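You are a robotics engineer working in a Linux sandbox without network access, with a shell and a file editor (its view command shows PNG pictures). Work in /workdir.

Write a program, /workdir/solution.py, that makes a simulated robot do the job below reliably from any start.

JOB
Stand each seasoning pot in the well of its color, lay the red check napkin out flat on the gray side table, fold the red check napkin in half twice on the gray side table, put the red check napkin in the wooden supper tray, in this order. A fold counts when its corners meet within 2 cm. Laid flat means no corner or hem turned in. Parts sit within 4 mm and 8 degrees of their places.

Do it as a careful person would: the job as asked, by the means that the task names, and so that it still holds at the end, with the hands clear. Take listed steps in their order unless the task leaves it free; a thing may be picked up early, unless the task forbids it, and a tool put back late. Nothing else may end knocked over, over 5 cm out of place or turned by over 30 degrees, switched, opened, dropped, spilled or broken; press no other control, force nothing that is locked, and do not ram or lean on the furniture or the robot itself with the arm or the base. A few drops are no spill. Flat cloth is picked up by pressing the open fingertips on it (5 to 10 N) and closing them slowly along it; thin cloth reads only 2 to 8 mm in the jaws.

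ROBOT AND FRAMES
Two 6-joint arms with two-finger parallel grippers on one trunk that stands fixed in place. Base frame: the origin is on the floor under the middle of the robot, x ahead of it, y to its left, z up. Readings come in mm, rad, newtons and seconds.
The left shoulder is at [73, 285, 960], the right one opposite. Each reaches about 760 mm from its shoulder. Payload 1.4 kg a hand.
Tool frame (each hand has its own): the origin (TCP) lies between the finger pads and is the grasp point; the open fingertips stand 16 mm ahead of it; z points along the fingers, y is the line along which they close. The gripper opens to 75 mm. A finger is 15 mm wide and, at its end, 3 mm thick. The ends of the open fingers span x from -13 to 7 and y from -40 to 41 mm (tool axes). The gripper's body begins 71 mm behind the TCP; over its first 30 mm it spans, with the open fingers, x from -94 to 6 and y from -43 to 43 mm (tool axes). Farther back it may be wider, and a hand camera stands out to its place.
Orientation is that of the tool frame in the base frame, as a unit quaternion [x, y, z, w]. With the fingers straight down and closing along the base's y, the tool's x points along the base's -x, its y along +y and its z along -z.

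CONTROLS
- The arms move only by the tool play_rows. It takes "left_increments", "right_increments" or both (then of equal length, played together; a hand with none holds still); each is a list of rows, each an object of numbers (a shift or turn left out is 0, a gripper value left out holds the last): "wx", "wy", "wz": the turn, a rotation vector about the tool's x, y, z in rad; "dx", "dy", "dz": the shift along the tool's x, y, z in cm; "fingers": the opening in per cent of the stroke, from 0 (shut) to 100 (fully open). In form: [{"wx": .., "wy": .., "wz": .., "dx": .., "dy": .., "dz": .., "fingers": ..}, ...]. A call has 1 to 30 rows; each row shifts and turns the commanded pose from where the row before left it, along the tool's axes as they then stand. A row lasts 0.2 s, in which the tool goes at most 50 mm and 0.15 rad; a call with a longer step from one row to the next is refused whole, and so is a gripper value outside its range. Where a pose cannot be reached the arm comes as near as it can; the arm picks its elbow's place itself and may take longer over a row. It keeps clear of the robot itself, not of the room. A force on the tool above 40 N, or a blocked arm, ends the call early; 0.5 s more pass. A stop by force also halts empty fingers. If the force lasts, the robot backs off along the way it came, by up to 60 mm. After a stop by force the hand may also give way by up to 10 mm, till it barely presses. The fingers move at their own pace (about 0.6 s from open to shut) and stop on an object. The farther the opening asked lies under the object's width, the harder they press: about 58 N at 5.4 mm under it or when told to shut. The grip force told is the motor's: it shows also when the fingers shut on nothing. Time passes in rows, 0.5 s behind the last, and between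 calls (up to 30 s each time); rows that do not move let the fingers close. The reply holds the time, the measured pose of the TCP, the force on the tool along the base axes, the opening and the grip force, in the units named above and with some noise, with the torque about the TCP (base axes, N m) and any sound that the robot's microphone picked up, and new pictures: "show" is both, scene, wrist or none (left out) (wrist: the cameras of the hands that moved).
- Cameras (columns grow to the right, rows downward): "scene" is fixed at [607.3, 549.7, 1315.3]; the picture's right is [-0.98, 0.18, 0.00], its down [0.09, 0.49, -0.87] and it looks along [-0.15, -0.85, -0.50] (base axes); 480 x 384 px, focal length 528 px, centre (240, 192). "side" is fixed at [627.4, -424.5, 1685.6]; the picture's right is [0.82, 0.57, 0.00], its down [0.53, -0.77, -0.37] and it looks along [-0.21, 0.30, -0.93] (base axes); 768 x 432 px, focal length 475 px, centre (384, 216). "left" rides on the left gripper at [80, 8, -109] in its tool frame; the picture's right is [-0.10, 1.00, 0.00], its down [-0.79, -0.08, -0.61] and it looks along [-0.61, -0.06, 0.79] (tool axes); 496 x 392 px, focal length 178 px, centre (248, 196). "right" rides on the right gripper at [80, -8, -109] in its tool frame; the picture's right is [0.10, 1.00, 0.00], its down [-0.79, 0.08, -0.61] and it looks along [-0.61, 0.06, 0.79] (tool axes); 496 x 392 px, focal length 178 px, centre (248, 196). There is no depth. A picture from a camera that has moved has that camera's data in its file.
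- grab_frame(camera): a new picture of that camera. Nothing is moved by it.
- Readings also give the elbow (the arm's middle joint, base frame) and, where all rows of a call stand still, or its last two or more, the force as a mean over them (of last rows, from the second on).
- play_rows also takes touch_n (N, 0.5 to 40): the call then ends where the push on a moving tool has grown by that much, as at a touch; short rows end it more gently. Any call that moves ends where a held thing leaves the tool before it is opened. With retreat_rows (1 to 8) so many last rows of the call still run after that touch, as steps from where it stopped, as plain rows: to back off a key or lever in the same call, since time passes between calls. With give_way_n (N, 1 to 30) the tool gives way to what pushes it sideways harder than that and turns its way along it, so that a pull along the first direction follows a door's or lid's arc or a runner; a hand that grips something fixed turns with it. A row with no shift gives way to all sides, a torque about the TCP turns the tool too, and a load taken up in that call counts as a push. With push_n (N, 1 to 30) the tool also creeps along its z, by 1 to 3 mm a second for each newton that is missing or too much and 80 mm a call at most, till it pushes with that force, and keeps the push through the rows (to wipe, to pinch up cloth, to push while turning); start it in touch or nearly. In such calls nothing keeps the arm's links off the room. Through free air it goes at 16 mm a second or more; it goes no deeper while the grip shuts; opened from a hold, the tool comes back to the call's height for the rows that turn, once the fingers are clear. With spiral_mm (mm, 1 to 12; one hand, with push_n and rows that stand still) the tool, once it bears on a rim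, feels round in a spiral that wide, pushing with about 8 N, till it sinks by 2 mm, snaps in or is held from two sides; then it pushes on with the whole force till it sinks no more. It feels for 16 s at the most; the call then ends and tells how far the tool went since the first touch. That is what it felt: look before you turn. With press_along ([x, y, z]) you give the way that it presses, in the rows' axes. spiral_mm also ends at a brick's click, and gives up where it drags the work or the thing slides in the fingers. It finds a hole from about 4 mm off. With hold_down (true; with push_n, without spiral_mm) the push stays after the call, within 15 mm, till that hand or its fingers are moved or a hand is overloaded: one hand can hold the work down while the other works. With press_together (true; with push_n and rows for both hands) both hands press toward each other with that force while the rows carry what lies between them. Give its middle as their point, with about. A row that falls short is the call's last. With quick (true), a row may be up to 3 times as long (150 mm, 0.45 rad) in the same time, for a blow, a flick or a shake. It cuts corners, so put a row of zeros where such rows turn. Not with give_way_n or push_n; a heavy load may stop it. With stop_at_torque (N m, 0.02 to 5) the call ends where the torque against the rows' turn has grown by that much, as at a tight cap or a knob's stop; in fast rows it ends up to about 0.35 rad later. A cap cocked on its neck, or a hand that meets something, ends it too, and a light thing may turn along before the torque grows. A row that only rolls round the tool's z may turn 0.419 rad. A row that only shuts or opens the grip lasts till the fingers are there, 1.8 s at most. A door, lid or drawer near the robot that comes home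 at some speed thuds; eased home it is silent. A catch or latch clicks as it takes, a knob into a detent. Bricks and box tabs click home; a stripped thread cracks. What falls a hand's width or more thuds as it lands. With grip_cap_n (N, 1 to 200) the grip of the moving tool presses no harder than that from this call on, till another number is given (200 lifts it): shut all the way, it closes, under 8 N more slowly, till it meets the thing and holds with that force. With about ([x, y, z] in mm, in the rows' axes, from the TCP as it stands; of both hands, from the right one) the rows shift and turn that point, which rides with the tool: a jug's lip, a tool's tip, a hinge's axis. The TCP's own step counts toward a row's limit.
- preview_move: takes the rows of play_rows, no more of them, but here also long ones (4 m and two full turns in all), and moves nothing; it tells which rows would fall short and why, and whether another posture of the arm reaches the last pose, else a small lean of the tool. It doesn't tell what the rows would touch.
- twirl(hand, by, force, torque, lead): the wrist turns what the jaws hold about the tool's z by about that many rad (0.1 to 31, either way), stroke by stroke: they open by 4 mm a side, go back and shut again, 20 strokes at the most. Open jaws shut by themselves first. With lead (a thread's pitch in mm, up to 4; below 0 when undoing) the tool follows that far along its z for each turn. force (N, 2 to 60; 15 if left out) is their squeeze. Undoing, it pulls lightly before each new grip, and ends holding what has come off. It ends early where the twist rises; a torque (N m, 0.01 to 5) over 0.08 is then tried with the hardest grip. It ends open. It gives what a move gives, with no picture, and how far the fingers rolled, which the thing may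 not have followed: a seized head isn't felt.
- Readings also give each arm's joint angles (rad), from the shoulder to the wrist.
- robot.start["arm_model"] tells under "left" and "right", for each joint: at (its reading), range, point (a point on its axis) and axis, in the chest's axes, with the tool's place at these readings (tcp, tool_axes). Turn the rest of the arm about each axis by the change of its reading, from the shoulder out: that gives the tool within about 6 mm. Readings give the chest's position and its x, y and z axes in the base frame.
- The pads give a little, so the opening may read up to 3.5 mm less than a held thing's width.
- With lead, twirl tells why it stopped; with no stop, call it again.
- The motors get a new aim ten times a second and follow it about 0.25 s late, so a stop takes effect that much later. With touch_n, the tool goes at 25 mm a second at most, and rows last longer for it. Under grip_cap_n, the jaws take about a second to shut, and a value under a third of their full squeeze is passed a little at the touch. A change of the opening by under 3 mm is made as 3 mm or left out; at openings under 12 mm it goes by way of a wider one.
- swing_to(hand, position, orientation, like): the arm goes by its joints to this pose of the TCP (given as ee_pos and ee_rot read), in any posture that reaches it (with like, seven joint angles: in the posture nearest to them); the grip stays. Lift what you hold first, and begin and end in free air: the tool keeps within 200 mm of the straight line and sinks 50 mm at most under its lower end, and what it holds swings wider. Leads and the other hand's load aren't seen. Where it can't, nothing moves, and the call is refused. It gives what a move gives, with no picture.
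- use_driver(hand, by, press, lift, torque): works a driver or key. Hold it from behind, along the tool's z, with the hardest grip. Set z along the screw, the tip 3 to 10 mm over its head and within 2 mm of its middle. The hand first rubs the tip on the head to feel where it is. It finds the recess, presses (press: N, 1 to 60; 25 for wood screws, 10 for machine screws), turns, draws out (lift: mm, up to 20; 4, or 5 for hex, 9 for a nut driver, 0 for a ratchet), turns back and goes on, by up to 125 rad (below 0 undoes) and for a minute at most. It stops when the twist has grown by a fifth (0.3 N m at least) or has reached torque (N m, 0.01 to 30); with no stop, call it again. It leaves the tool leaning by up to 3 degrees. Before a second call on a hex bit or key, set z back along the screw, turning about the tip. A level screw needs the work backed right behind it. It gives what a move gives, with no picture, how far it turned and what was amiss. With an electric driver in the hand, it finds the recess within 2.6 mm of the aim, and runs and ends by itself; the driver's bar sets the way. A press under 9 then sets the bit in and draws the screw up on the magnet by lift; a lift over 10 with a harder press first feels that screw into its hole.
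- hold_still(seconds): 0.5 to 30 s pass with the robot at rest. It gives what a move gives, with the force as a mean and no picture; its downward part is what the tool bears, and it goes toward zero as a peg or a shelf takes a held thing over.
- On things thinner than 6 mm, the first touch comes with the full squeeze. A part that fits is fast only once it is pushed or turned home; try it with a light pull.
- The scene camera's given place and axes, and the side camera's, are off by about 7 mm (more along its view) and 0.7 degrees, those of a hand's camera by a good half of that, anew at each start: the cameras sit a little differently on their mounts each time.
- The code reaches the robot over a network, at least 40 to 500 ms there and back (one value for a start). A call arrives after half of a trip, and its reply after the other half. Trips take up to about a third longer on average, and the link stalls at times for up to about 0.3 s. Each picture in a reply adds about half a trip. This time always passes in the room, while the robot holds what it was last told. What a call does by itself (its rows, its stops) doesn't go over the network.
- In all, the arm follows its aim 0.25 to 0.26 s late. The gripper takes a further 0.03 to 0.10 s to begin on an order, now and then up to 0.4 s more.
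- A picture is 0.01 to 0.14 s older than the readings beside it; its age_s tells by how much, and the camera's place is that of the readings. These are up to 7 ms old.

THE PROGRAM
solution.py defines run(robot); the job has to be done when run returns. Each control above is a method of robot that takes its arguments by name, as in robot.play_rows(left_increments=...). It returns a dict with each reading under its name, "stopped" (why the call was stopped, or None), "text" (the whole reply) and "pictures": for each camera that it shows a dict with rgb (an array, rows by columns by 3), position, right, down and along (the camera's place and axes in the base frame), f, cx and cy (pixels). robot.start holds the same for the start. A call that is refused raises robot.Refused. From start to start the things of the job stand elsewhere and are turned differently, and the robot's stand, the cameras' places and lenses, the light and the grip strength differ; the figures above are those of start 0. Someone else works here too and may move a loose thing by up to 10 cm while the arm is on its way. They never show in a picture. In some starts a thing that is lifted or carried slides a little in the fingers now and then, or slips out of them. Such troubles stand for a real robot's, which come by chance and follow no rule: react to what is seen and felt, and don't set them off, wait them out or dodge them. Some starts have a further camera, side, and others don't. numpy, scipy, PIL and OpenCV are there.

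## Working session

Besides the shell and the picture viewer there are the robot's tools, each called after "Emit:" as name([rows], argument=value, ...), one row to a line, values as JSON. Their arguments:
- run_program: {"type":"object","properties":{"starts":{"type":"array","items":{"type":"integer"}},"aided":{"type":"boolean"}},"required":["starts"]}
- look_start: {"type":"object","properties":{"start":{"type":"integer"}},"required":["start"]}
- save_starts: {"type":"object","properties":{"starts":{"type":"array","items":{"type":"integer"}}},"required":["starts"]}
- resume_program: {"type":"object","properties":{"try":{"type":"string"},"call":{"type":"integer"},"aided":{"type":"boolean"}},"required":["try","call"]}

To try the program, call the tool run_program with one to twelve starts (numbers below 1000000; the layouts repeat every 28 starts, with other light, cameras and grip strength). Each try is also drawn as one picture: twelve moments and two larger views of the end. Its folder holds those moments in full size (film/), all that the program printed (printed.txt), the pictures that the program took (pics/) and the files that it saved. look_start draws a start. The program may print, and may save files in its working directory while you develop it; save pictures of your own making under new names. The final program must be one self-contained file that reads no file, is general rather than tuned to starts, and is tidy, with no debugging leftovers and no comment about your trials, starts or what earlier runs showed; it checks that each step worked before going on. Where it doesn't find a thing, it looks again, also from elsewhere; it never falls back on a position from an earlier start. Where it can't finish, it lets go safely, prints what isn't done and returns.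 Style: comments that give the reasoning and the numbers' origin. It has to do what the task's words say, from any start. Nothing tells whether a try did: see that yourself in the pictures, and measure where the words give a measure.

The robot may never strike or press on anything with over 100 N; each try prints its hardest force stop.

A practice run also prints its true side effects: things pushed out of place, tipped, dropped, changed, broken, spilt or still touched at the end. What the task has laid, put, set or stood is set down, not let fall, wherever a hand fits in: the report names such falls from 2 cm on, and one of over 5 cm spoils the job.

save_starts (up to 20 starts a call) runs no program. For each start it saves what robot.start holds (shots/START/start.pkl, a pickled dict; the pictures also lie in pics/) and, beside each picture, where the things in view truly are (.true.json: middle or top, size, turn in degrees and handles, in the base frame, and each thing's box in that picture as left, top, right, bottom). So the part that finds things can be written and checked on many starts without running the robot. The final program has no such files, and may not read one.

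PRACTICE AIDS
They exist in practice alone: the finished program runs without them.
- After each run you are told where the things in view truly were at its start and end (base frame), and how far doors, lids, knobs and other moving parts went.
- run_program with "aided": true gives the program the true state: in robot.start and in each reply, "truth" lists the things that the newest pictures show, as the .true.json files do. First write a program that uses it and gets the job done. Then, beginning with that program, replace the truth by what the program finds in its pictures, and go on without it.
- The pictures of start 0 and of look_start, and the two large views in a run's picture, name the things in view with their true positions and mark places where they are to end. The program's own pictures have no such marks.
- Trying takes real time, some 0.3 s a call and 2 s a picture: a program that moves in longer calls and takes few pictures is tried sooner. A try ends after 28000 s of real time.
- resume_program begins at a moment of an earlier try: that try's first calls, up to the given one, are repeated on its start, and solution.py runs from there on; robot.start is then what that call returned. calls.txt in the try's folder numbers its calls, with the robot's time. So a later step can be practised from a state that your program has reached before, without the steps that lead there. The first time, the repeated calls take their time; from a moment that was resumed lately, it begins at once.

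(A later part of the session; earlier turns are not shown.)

View /workdir/v.png

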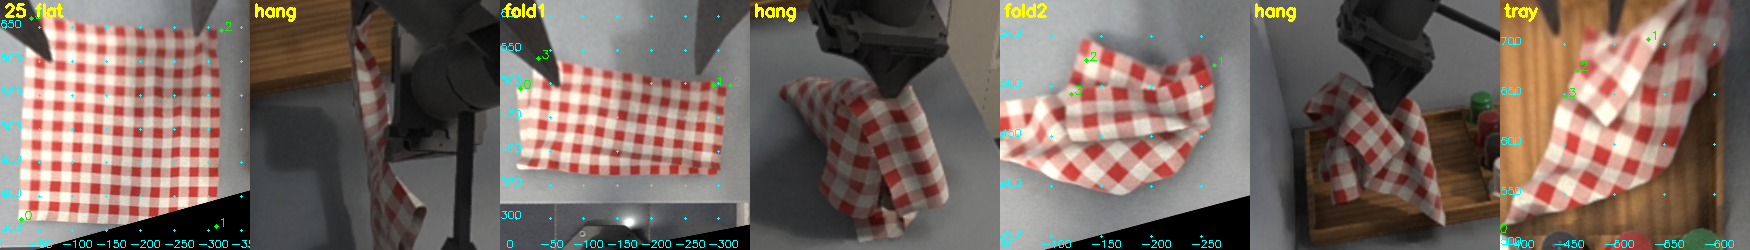

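```bash
cd /workdir; ls; ls src dev; wc -l src/*.py
```

```text
cache
dev
m_scene0.png
m_scene1.png
m_side0.png
m_side1.png
pics
runs
shots
solution.py
src
start0
summ.py
summ2.py
v.png
v1.png
v2.png
v3.png
dev:
base0.py
build.py
calfit.pkl
calfit.py
calmodel.py
caps.pkl
caps.py
caps2.pkl
cloth0.py
cloth1.py
cloth2.py
cloth3.py
cu.py
devtools.py
e1.py
e10.py
e11.py
e12.py
e13.py
e14.py
e15.py
e16.py
e17.py
e18.py
e19.py
e2.py
e20.py
e21.py
e22.py
e23.py
e24.py
e25.py
e26.py
e27.py
e28.py
e29.py
e3.py
e4.py
e5.py
e6.py
e7.py
e8.py
e9.py
hang.py
heaps.py
kin.py
kin0.py
lat.py
lib.py
mont.py
obs.pkl
ov.py
pots0.py
pv.py
seq.py
show.sh
specs
src_backup_040
states.py
surveys.pkl
t.py
t10.py
t11.py
t12.py
t13.py
t14.py
t15.py
t16.py
t17.py
t18.py
t19.py
t2.py
t20.py
t21.py
t22.py
t23.py
t24.py
t25.py
t26.py
t27.out
t27.py
t28.py
t29.py
t3.py
t30.py
t31.py
t32.py
t33.py
t34.py
t35.py
t36.py
t4.py
t5.py
t6.py
t7.py
t8.py
t9.py
vis0.py

src:
10_geometry.py
20_view.py
30_calib.py
40_rig.py
50_potsight.py
55_pots.py
60_clothsight.py
70_clothmoves.py
75_spread.py
80_fold.py
  196 src/10_geometry.py
  101 src/20_view.py
  232 src/30_calib.py
  240 src/40_rig.py
  167 src/50_potsight.py
  182 src/55_pots.py
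  160 src/60_clothsight.py
  249 src/70_clothmoves.py
  240 src/75_spread.py
   97 src/80_fold.py
 1864 total
```

```bash
cd /workdir; cat src/10_geometry.py src/20_view.py src/40_rig.py
```

```text
import re
from functools import partial

import cv2
import numpy as np
from scipy.spatial.transform import Rotation

# ---------------------------------------------------------------- dimensions
# All lengths are in mm. The sizes of the things were measured once, in pictures of them.
TABLE_Z = 740.0
TRAY_HALF = np.array([144.0, 114.0])   # outside; the wells are at the -x end
TRAY_RIM_Z, TRAY_FLOOR_Z, RING_Z = 764.0, 745.0, 762.0
BAY, BAY_HALF = np.array([27.0, 0, TRAY_FLOOR_Z]), np.array([109.0, 106.0])   # the compartment beside the wells
RING_RADIUS = 24.5
WELLS = np.array([[-111.2, (k - 1.5) * 54.33, RING_Z] for k in range(4)])
POT_RADIUS, POT_HEIGHT = 17.0, 57.0
# The tray stands in a corner of the room. In its frame: the wall behind it (x), the wall to its
# right (y), and the front, right side and top of boxes round other people's things and their leaning
# card on the table's left.
WALLS = (164.0, -170.0)
NEIGHBOURS = ((-250, 513, 750), (-45, 522, 810), (-135, 598, 830), (-135, 690, 905), (50, 535, 1100))

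# The arms, from robot.start["arm_model"]; its third joint is fixed and is left out.
SIDE = {"left": 1, "right": -1}
JOINT_MIN = np.array([-2.58, -1.535, 0.45, -1.535, 0.035, -2.059])   # 0.45: elbow nearly straight
JOINT_MAX = np.array([2.58, 2.059, 3.054, 1.535, 3.106, 2.059])
UPPER_ARM, FOREARM, WRIST_LINK = 264.0, np.array([245.0, 0, 60]), 74.0
WRIST_TO_TCP = np.array([-44.0, 0, -166.3])
DOWN = np.diag([-1.0, 1, -1])          # fingers straight down, closing along y
UP = np.array([0.0, 0, 1])
OTHER = {"left": "right", "right": "left"}
TRUNK_X, TRUNK_Z = 150.0, 1030.0       # a hand behind and below these meets the robot's trunk


class Trouble(Exception):
    """A step cannot be done as planned."""


# ------------------------------------------------------------------ geometry
def rot(v):
    return cv2.Rodrigues(np.asarray(v, float))[0]


def rotvec(R):
    return Rotation.from_matrix(R).as_rotvec()


def rot_x(a):
    return rot([a, 0, 0])


def rot_y(a):
    return rot([0, a, 0])


def rot_z(a):
    return rot([0, 0, a])


def unit(v):
    v = np.asarray(v, float)
    return v / (np.linalg.norm(v, axis=-1, keepdims=True) + 1e-9)


def ramp(x, zero, one):
    return np.clip((x - zero) / (one - zero), 0, 1)


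def at(xy, z):
    return np.array([xy[0], xy[1], z], float)


def wrap(degrees):
    return (degrees + 180) % 360 - 180


def towards(degrees):
    return np.array([np.cos(np.radians(degrees)), np.sin(np.radians(degrees)), 0])


def bearing(d):
    return np.degrees(np.arctan2(d[1], d[0]))


def aim(heading, lean=0.0):
    """Tool orientation with a level closing line: the fingers lean from straight down
    towards `heading` (both in degrees), and the camera is on the side they lean away from."""
    return rot_z(np.radians(heading)) @ rot_y(-np.radians(lean)) @ DOWN


def arm_base(hand):
    return np.array([60.0, 300.0 * SIDE[hand], 960.0])


def outward(hand, point):
    return unit(at(point - arm_base(hand), 0))


def forward(hand, q):
    """TCP position and orientation, and the places of shoulder, elbow and the two wrist joints."""
    s = -SIDE[hand]
    R = rot_z(s * q[0])
    joints = [arm_base(hand) + 20 * R[:, 0]]
    for turn, link in ((q[1], UPPER_ARM * UP), (q[2] - np.pi / 2, FOREARM),
                       (q[3] - np.pi / 2, -WRIST_LINK * UP)):
        R = R @ rot_y(turn)
        joints.append(joints[-1] + R @ link)
    R = R @ rot_x(-s * (q[4] - np.pi / 2)) @ rot_z(-s * q[5])
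    return joints[-1] + R @ WRIST_TO_TCP, R @ DOWN, np.array(joints)


def posture(hand, p, R):
    """Joint angles of the elbow-up posture, which are NaN where the arm is too short, and the
    places of the elbow and the two wrist joints. Here and below, poses may be stacked."""
    s = -SIDE[hand]
    M = R @ DOWN
    palm = p - M @ WRIST_TO_TCP
    x, y, z = np.moveaxis(palm - arm_base(hand), -1, 0)
    out = unit(np.stack([x, y, 0 * x], -1))
    along, across = (np.einsum("...i,...ij->j...", axis, M) for axis in (out, np.cross(UP, out)))
    pitch = np.arctan2(along[2], M[..., 2, 2])
    r, z = np.hypot(x, y) - 20 + WRIST_LINK * np.sin(pitch), z + WRIST_LINK * np.cos(pitch)
    a, b, c = UPPER_ARM, np.linalg.norm(FOREARM), np.hypot(r, z)
    shoulder = np.arctan2(r, z) - np.arccos(np.clip((a * a + c * c - b * b) / (2 * a * c), -1, 1))
    elbow = np.arccos(np.clip((c * c - a * a - b * b) / (2 * a * b), -1, 1)) + np.arctan2(FOREARM[2], FOREARM[0])
    q = np.stack([s * np.arctan2(y, x), shoulder, elbow, pitch - shoulder - elbow + np.pi,
                  np.pi / 2 + s * np.arcsin(np.clip(across[2], -1, 1)), -s * np.arctan2(across[0], across[1])], -1)

    def link(length, angle):
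        return length * (np.sin(angle)[..., None] * out + np.cos(angle)[..., None] * UP)

    places = arm_base(hand) + 20 * out + link(UPPER_ARM, shoulder), palm + link(WRIST_LINK, pitch), palm
    return np.where(((50 < c) & (c < a + b))[..., None], q, np.nan), places


def inverse(hand, p, R):
    q = posture(hand, p, R)[0]
    return None if np.isnan(q[0]) else q


HOME_JOINTS = inverse("right", np.array([290.0, -285, 980]), DOWN)


def between(a, b, t):
    """The pose at fraction t of the straight way from pose a to pose b."""
    return a[0] + t * (b[0] - a[0]), a[1] @ rot(t * rotvec(a[1].T @ b[1]))


def finger_hull(sign, opening):
    """Corners of one wedge-shaped finger in the tool frame."""
    half = opening / 2
    return np.array([[7, half, 16], [7, half + 3, 16], [-13, half, 16], [-13, half + 3, 16],
                     [7, half, -65], [7, half + 29, -58], [-94, half, -71],
                     [-94, half + 7, -71]]) * [1, sign, 1]


HAND_BODY = np.array([[x, y, z] for x, z in ((-94, -68), (8, -68), (0, -130)) for y in (-56, 56)], float)


FINGER_POINTS = 32


def carried(pose, points):
    """Points of the tool frame in the base frame."""
    return pose[0][..., None, :] + points @ np.swapaxes(pose[1], -1, -2)


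def hand_points(hand, pose, opening):
    """Points that outline the fingers (the first FINGER_POINTS their ends), the body, the camera and the wrist."""
    hulls = np.array([finger_hull(1, opening), finger_hull(-1, opening)])
    fingers = (hulls[:, :4] + np.linspace(0, 1, 9)[:, None, None, None] * (hulls[:, 4:] - hulls[:, :4])).reshape(-1, 3)
    rail = [[-96, y, -54] for y in (-45, -15, 15, 45)]
    camera = [[x, y + 8 * SIDE[hand], z] for x, z in ((70, -85), (108, -110), (85, -150)) for y in (-25, 0, 25)]
    # A motor stands out from the wrist by 95 mm, away from the shoulder.
    palm = pose[0] - pose[1] @ DOWN @ WRIST_TO_TCP
    out = unit((palm - arm_base(hand)) * [1, 1, 0])
    motor = [palm + x * out + y * np.cross(UP, out) for x, y in ((95, -30), (95, 30), (0, -45), (0, 45))]
    return np.concatenate([carried(pose, np.vstack([fingers, HAND_BODY, rail, camera])), np.stack(motor, -2)], -2)


def arm_balls(hand, pose):
    """Balls (rows of x, y, z, radius) that enclose the fingers, the hand's body, its camera, the wrist
    and the forearm, with the margin that the robot itself keeps between its arms."""
    elbow, wrist, palm = posture(hand, *pose)[1]
    parts = np.array([[-3, 0, 0, 24], [-22, 0, -32, 44], [-66, 24, -78, 46], [-66, -24, -78, 46], [-20, 24, -85, 46],
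                      [-20, -24, -85, 46], [-44, 0, -150, 58], [82, 8 * SIDE[hand], -115, 46]], float)
    motor = palm + 62 * unit((palm - arm_base(hand)) * [1, 1, 0])
    links = np.stack([motor] + [wrist + t * (elbow - wrist) for t in (0, 0.25, 0.5, 0.75, 1)], -2)
    centres = np.concatenate([carried(pose, parts[:, :3]), links], -2)
    return np.concatenate([centres, 0 * centres[..., :1] + np.r_[parts[:, 3], [46] * 6][:, None]], -1)


def gap_between(a, b):
    """The least gap between two sets of balls; leading axes are broadcast."""
    a, b = a[..., :, None, :], b[..., None, :, :]
    return (np.linalg.norm(a[..., :3] - b[..., :3], axis=-1) - a[..., 3] - b[..., 3]).min((-1, -2))


# ------------------------------------------------------------------ pictures
def sample(image, uv):
    """Bilinear look-up at picture points of any shape; zero outside the picture."""
    flat = np.clip(np.asarray(uv, np.float32).reshape(-1, 2) - 0.5, -1e4, 1e4)
    padded = np.zeros((-(-max(len(flat), 1) // 1000) * 1000, 2), np.float32)
    padded[:len(flat)] = flat
    values = cv2.remap(image, padded.reshape(-1, 1000, 2), None, cv2.INTER_LINEAR)
    return values.reshape((-1,) + image.shape[2:])[:len(flat)].reshape(np.shape(uv)[:-1] + image.shape[2:])


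def project(camera, points):
    p, R, f, centre = camera
    d = (np.asarray(points, float) - p) @ R
    return centre + f * d[..., :2] / np.maximum(d[..., 2:], 1e-3)


def chroma(image):
    """log(R/G) and log(G/B): colour that does not depend on how brightly a thing is lit."""
    log = np.log(np.maximum(image, 1))
    return log[..., 0] - log[..., 1], log[..., 1] - log[..., 2]


class View:
    """One picture, white-balanced, with the readings that belong to it."""

    def __init__(self, name, picture, reading):
        self.name = name
        image = picture["rgb"].astype(np.float32) + 4
        u, v = chroma(image)
        # The table and the walls are gray and fill most of every picture.
        gray = (abs(u) < 0.25) & (abs(v) < 0.25) & (image[..., 1] > 55)
        if gray.sum() > 500:
            image *= np.exp([-np.median(u[gray]), 0, np.median(v[gray])]).astype(np.float32)
        self.image = image
        u, v = chroma(cv2.GaussianBlur(image, (0, 0), 0.7))
        # The tray's wood has u about 0.4 and v about 0.6; red things have v near 0.
        self.wood = (ramp(v, 0.22, 0.36) * ramp(u, 0.08, 0.2) * ramp(u - v, 0.3, 0.12)).astype(np.float32)
        axes = np.array([picture["right"], picture["down"], picture["along"]], float).T
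        self.told = (np.array(picture["position"], float), Rotation.from_matrix(axes).as_matrix(),
                     picture["f"], np.array([picture["cx"], picture["cy"]]))
        self.camera = self.told
        self.free = np.ones(image.shape[:2], np.float32)
        if name in SIDE:
            self.joints = np.delete(reading[name + "_joint angles"], 2)
            self.read = read_pose(reading, name)
            self.tool = self.read
            self.opening = reading[name + "_gripper_width"]

    def project(self, points):
        return project(self.camera, points)

    def on_plane(self, uv, z):
        p, R, f, centre = self.camera
        uv = (np.asarray(uv, float) - centre) / f
        ray = np.concatenate([uv, np.ones(uv.shape[:-1] + (1,))], -1) @ R.T
        return p + ray * (z - p[2]) / np.minimum(ray[..., 2:], -1e-3)

    def hide(self, points, margin=3):
        """Mark the outline of a convex body as not to be looked at."""
        p, R = self.camera[:2]
        if np.all((points - p) @ R[:, 2] > 5):
            hull = cv2.convexHull(np.clip(self.project(points), -5e3, 5e3).astype(np.int32))
            cv2.fillConvexPoly(self.free, hull, 0)
            cv2.polylines(self.free, [hull], True, 0, 2 * margin)

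    def hide_hand(self, tool, opening, margin=3):
        p, R = tool
        for part in (finger_hull(1, opening), finger_hull(-1, opening), HAND_BODY):
            self.hide(p + part @ R.T, margin)

    def normals(self, points, tangents, inward):
        """Where edge points show, and the edges' normals in the picture, on the side of `inward`."""
        uv = self.project(points)
        t = unit(self.project(points + tangents) - uv)
        n = np.c_[-t[:, 1], t[:, 0]]
        return uv, n * np.sign(((self.project(points + inward) - uv) * n).sum(1))[:, None]

    def edges(self, inside, uv, n, reach):
        """Search along normals for the step from a region (`inside`, 0 to 1, behind the normal)
        to anything else. Returns the sub-pixel places and which were found."""
        s = np.arange(-reach - 2, reach + 2.01, 0.5)
        line = uv[:, None] + s[None, :, None] * n[:, None]
        colour, region, free = sample(self.image, line), sample(inside, line), sample(self.free, line) > 0.99
        i = np.arange(4, len(s) - 4)
        step = np.linalg.norm(colour[:, i + 1] - colour[:, i - 1], axis=2) / (colour[:, i].mean(2) + 20)
        score = (step * np.maximum(region[:, i - 4], region[:, i - 3])
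                 * (1 - np.minimum(region[:, i + 4], region[:, i + 3]))
                 * free[:, i - 4] * free[:, i + 4] * np.exp(-0.5 * (s[i] / reach) ** 2))
        k = i[score.argmax(1)]
        # The edge lies where the colour has gone half of the way from one side to the other.
        piece = colour[np.arange(len(uv))[:, None], k[:, None] + np.arange(-3, 4)]
        change = piece[:, -1] - piece[:, 0]
        gone = ((piece - piece[:, :1]) * change[:, None]).sum(2) / ((change ** 2).sum(1)[:, None] + 1e-6)
        offset = s[k] + 1.25 - 0.5 * np.clip(gone[:, 1:-1], 0, 1).sum(1)
        return uv + offset[:, None] * n, score.max(1) > 0.04


def read_pose(reading, hand):
    return np.array(reading[hand + "_ee_pos"], float), Rotation.from_quat(reading[hand + "_ee_rot"]).as_matrix()


# -------------------------------------------------------------------- motion
def increments(poses):
    """The rows that lead from each of these poses to the next."""
    steps = [np.r_[R0.T @ (p1 - p0) / 10, rotvec(R0.T @ R1)] for (p0, R0), (p1, R1) in zip(poses, poses[1:])]
    return [dict(zip(("dx", "dy", "dz", "wx", "wy", "wz"), step.tolist())) for step in steps]


class Rig:
    """Both arms, commanded by true poses: (position, rotation) pairs in the base frame."""

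    def __init__(self, robot):
        self.robot, self.reading = robot, robot.start
        self.command = {hand: read_pose(self.reading, hand) for hand in SIDE}
        self.touched = {}   # hand: its height when a stop or a push last shifted its command
        self.fixed = [name for name in robot.start["pictures"] if name not in SIDE]
        self.cal = Calibration(np.zeros(3), self.fixed + list(SIDE))
        self.room = None   # the tray's frame at the start, which tells where the walls are
        self.pots = {}   # colour: middle of the cap, for the pots that stand somewhere
        self.dice = np.random.default_rng(0)
        self.handled = None   # the colour of the pot that the fingers are meant to touch

    def joints(self, hand):
        return np.delete(self.reading[hand + "_joint angles"], 2)

    def tool(self, hand):
        """Where the hand is."""
        return self.cal.true_tool(hand, self.joints(hand), read_pose(self.reading, hand))

    def goal(self, hand):
        """Where the hand was last told to be."""
        q = inverse(hand, *self.command[hand])
        return self.cal.true_tool(hand, self.joints(hand) if q is None else q, self.command[hand])

    def opening(self, hand):
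        return self.reading[hand + "_gripper_width"]

    def clearance(self, hand, pose, opening=75.0, ignore=None, trunk=True):
        """The least gap between the hand and the trunk or the room, pots included and the table's top left out."""
        points = hand_points(hand, pose, opening)
        x, y, z = np.moveaxis(points, -1, 0)
        u, v, _ = np.moveaxis(within(self.room, points), -1, 0)
        gaps = [WALLS[0] - u, v - WALLS[1]] + trunk * [np.maximum(x - TRUNK_X, z - TRUNK_Z)]
        gaps += [np.max([front - u, right - v, z - top], 0) for front, right, top in NEIGHBOURS]
        gaps += [np.maximum(np.hypot(x - cap[0], y - cap[1]) - POT_RADIUS, z - cap[2] - CAP_RISE)
                 for colour, cap in self.pots.items() if colour != ignore]
        return np.min(gaps, (0, -1))

    def slack(self, hand, pose):
        """How far (rad) the arm stays from its joints' limits in this pose; below 0 out of reach."""
        q = self.cal.read_joints(hand, pose)
        return -1.0 if q is None else min((q - JOINT_MIN).min(), (JOINT_MAX - q).min())

    def play(self, rows, **options):
        """Play rows for one or both hands; returns why they stopped early, or None."""
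        self.reading = self.robot.play_rows(**{hand + "_increments": r for hand, r in rows.items()}, **options)
        lost = self.reading["stopped"] or "push_n" in options or "out of reach" in self.reading["text"]
        for hand in rows:
            p, R = self.command[hand]
            for row in rows[hand]:
                p = p + R @ [10 * row.get(k, 0) for k in ("dx", "dy", "dz")]
                R = R @ rot([row.get(k, 0) for k in ("wx", "wy", "wz")])
            self.command[hand] = p, R
            # A stop or a push shifts the command by an unknown amount. The reading stands in
            # for it, and does so well once the hand has come free of what it touched.
            height = self.tool(hand)[0][2]
            if lost or height > self.touched.get(hand, np.inf) + 8:
                self.command[hand] = read_pose(self.reading, hand)
                self.touched[hand] = height if lost else np.inf
        return self.reading["stopped"]

    def told(self, hand, pose):
        """What to ask for so that the hand truly gets this pose."""
        q = self.cal.read_joints(hand, pose)
        if q is None:
            raise Trouble(f"the {hand} hand does not reach {pose[0].round()}")
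        return forward(hand, q)[:2]

    def allows(self, paths):
        """Whether the robot itself finds that its arms get through these poses and past each other."""
        try:
            text = self.robot.preview_move(**{
                hand + "_increments": increments([self.command[hand]] + [self.told(hand, pose) for pose in poses])
                for hand, poses in paths.items()})["text"]
        except (Trouble, self.robot.Refused) as e:
            LOG('   PREVIEW refused', e)
            return False
        if 'every row' not in text: LOG('   PREVIEW', text[:200])
        return "other arm" not in text and all(float(mm) < 20 for mm in re.findall(r"short by ([\d.]+)", text))

    def move(self, paths, step=40.0, opening=None, **options):
        """Go along straight lines through lists of poses, one list for each hand that moves,
        by `step` mm a row at the most. Returns why the move stopped early, or None."""
        paths = {hand: [self.goal(hand)] + poses for hand, poses in paths.items()}
        counts = np.max([[1 + int(max(np.linalg.norm(p1 - p0) / step, np.linalg.norm(rotvec(R0.T @ R1)) / min(0.13, step / 120)))
                          for (p0, R0), (p1, R1) in zip(poses, poses[1:])] for poses in paths.values()], 0)
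        rows = {}
        for hand, poses in paths.items():
            fine = [between(a, b, (i + 1) / count) for a, b, count in zip(poses, poses[1:], counts) for i in range(count)]
            # The robot keeps clear of itself, but it does not know the room.
            stack = tuple(np.array(part) for part in zip(poses[0], *fine))
            gaps = self.clearance(hand, stack, self.opening(hand) if opening is None else opening, self.handled, trunk=False)
            if gaps.min() < min(0, gaps[0]) - 3:
                raise Trouble(f"the {hand} hand has no way to {poses[-1][0].round()}")
            rows[hand] = increments([self.command[hand]] + [self.told(hand, pose) for pose in fine])
            if opening is not None:
                rows[hand][0]["fingers"] = opening / 0.75
        for first in range(0, counts.sum(), 30):
            if self.play({hand: r[first:first + 30] for hand, r in rows.items()}, **options):
                return self.reading["stopped"]
        return None

    def go(self, paths, **options):
        """A move through free air, where nothing should stop it."""
        stopped = self.move(paths, **options)
        if stopped:
            raise Trouble(stopped)

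    def grip(self, openings, **options):
        self.play({hand: [{"fingers": mm / 0.75}] for hand, mm in openings.items()}, **options)

    def look(self, name):
        """A new picture, placed by the calibration, with the hands masked out."""
        view = View(name, self.robot.grab_frame(camera=name)["pictures"][name], self.reading)
        self.cal.pose_view(view)
        if name in SIDE:
            view.hide_hand(view.tool, view.opening)
        return view

    def travel(self, hand, pose, opening=None, step=40.0):
        """Go from one pose above all things to another, by the roomiest of a few ways."""
        start = self.goal(hand)
        floor = min(start[0][2], pose[0][2])
        hub = np.array([330.0, 240 * SIDE[hand], max(floor, 930)])
        out, back = [(p - 110 * outward(hand, p) + 20 * UP, R) for p, R in (start, pose)]
        ways = [[pose], [(pose[0], start[1]), pose], [(start[0], pose[1]), pose], [back, pose], [out, pose],
                [out, back, pose], [(hub, start[1]), (hub, pose[1]), pose]]
        q0, q1 = inverse(hand, *start), inverse(hand, *pose)
        if q0 is not None and q1 is not None:
            arc = [forward(hand, q)[:2] for q in np.linspace(q0, q1, int(abs(q1 - q0).max() / 0.25) + 2)[1:-1]]
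            ways.append([(at(p, max(p[2], floor)), R) for p, R in arc] + [pose])
        other = arm_balls(OTHER[hand], self.goal(OTHER[hand]))

        def gap(pose):
            return min(self.clearance(hand, pose, self.opening(hand)), gap_between(arm_balls(hand, pose), other) + 10)

        enough = min(20, gap(start) - 2, gap(pose) - 2)

        def room(way):
            poses = [between(a, b, t) for a, b in zip([start] + way, way) for t in np.linspace(0, 1, 4 + 12 // len(way))[1:]]
            if min(self.slack(hand, pose) for pose in poses) < 0:
                return -np.inf
            return min([enough] + [gap(pose) for pose in poses])

        rooms = [room(way) for way in ways]
        for k in np.argsort(-np.array(rooms), kind="stable"):
            # A way with ample room needs no second opinion.
            if rooms[k] >= 20 or self.allows({hand: ways[k]}):
                return self.go({hand: ways[k]}, opening=opening, step=step)
        raise Trouble(f"the {hand} hand has no way to {pose[0].round()}")

    def settle(self, hand, pose, tolerance=0.8):
        """The soft joints come to rest a little off their command; move it until they don't."""
        for _ in range(3):
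            miss = pose[0] - self.tool(hand)[0]
            if np.linalg.norm(miss) > tolerance:
                self.go({hand: [(self.goal(hand)[0] + miss, pose[1])]}, step=10)

    def rise(self, hands, mm, **options):
        self.go({hand: [(self.goal(hand)[0] + mm * UP, self.goal(hand)[1])] for hand in hands}, **options)

    def press(self, hand, rows, newtons, **options):
        """Press straight down, however the hand leans."""
        return self.play({hand: rows}, push_n=newtons, press_along=(-self.tool(hand)[1][2]).tolist(), **options)

    def park(self, hand):
        """High up in front of its own shoulder, out of the other hand's way."""
        self.travel(hand, (np.array([215.0, 320 * SIDE[hand], 1000]), aim(0, 5)))

    def park_both(self):
        """The hand that is nearer to the trunk may be in the other one's way."""
        first, second = sorted(SIDE, key=lambda hand: self.tool(hand)[0][0])
        try:
            self.park(first)
        except Trouble:
            first, second = second, first
            self.park(first)
        self.park(second)

    def look_from(self, hand, pose):
        self.travel(hand, pose)
        return self.look(hand)

    def vantage(self, hand, target, height, heading, lean, tilt=0.0):
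        """A pose with the TCP at `height` from which the camera sees `target` just above the
        fingertips. It leans further if the arm is too short, and stands further ahead if the trunk
        is in the way. None if there is no such pose."""
        for more, ahead in [(5 * k, 0) for k in range(9)] + [(0, 20 * k) for k in range(1, 8)]:
            R = aim(heading, lean + more) @ rot_x(np.radians(tilt))
            sight = R @ [-0.33, 0, 0.94]
            camera = R @ [80, 0, -109]
            p = target + sight * (height + camera[2] - target[2]) / sight[2] - camera + [ahead, 0, 0]
            if self.slack(hand, (p, R)) > 0.1 and self.clearance(hand, (p, R)) > 25:
                return p, R
        return None

    def calibrate(self):
        """Find the tray, then look at it with each hand from several sides. Returns the pictures."""
        views = [View(name, picture, self.reading) for name, picture in self.robot.start["pictures"].items()]
        tray = find_tray(views)
        if tray is None:
            raise Trouble("the tray is not to be seen")
        self.cal.state[:3] = tray
        for view in views:
            if view.name in self.fixed:
                self.cal.see_tray(view, rough=True)
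        self.room = self.cal.tray.copy()
        self.park("left")
        tours = {"right": [(-110, 0, 960, 0, 10, 0), (-90, 30, 900, -40, 5, 10), (-100, 60, 940, -30, 15, -10),
                           (-140, 20, 880, 15, 0, -8), (-80, 90, 960, 10, 15, 12)],
                 "left": [(-70, 60, 960, -70, 30, 0), (-90, 60, 900, -45, 35, 12), (-60, 80, 920, -90, 30, -15),
                          (-60, 70, 990, -60, 40, 0), (-70, 90, 880, -65, 25, 5)]}
        seen = []
        for hand, tour in tours.items():
            poses = [self.vantage(hand, place(self.cal.tray, [x, y, 750]), *angles) for x, y, *angles in tour]
            views = [self.look_from(hand, pose) for pose in poses if pose]
            self.cal.see_fingertips(views)
            fits = 0
            for view in views + views[:2]:
                view.free[:] = 1
                self.cal.pose_view(view)
                view.hide_hand(view.tool, view.opening)
                fits += self.cal.see_tray(view, rough=fits < 2)
            if fits < 2:
                raise Trouble(f"the {hand} hand's camera does not find the tray")
            self.park(hand)
            seen += views
        self.room = self.cal.tray.copy()
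        return seen
```

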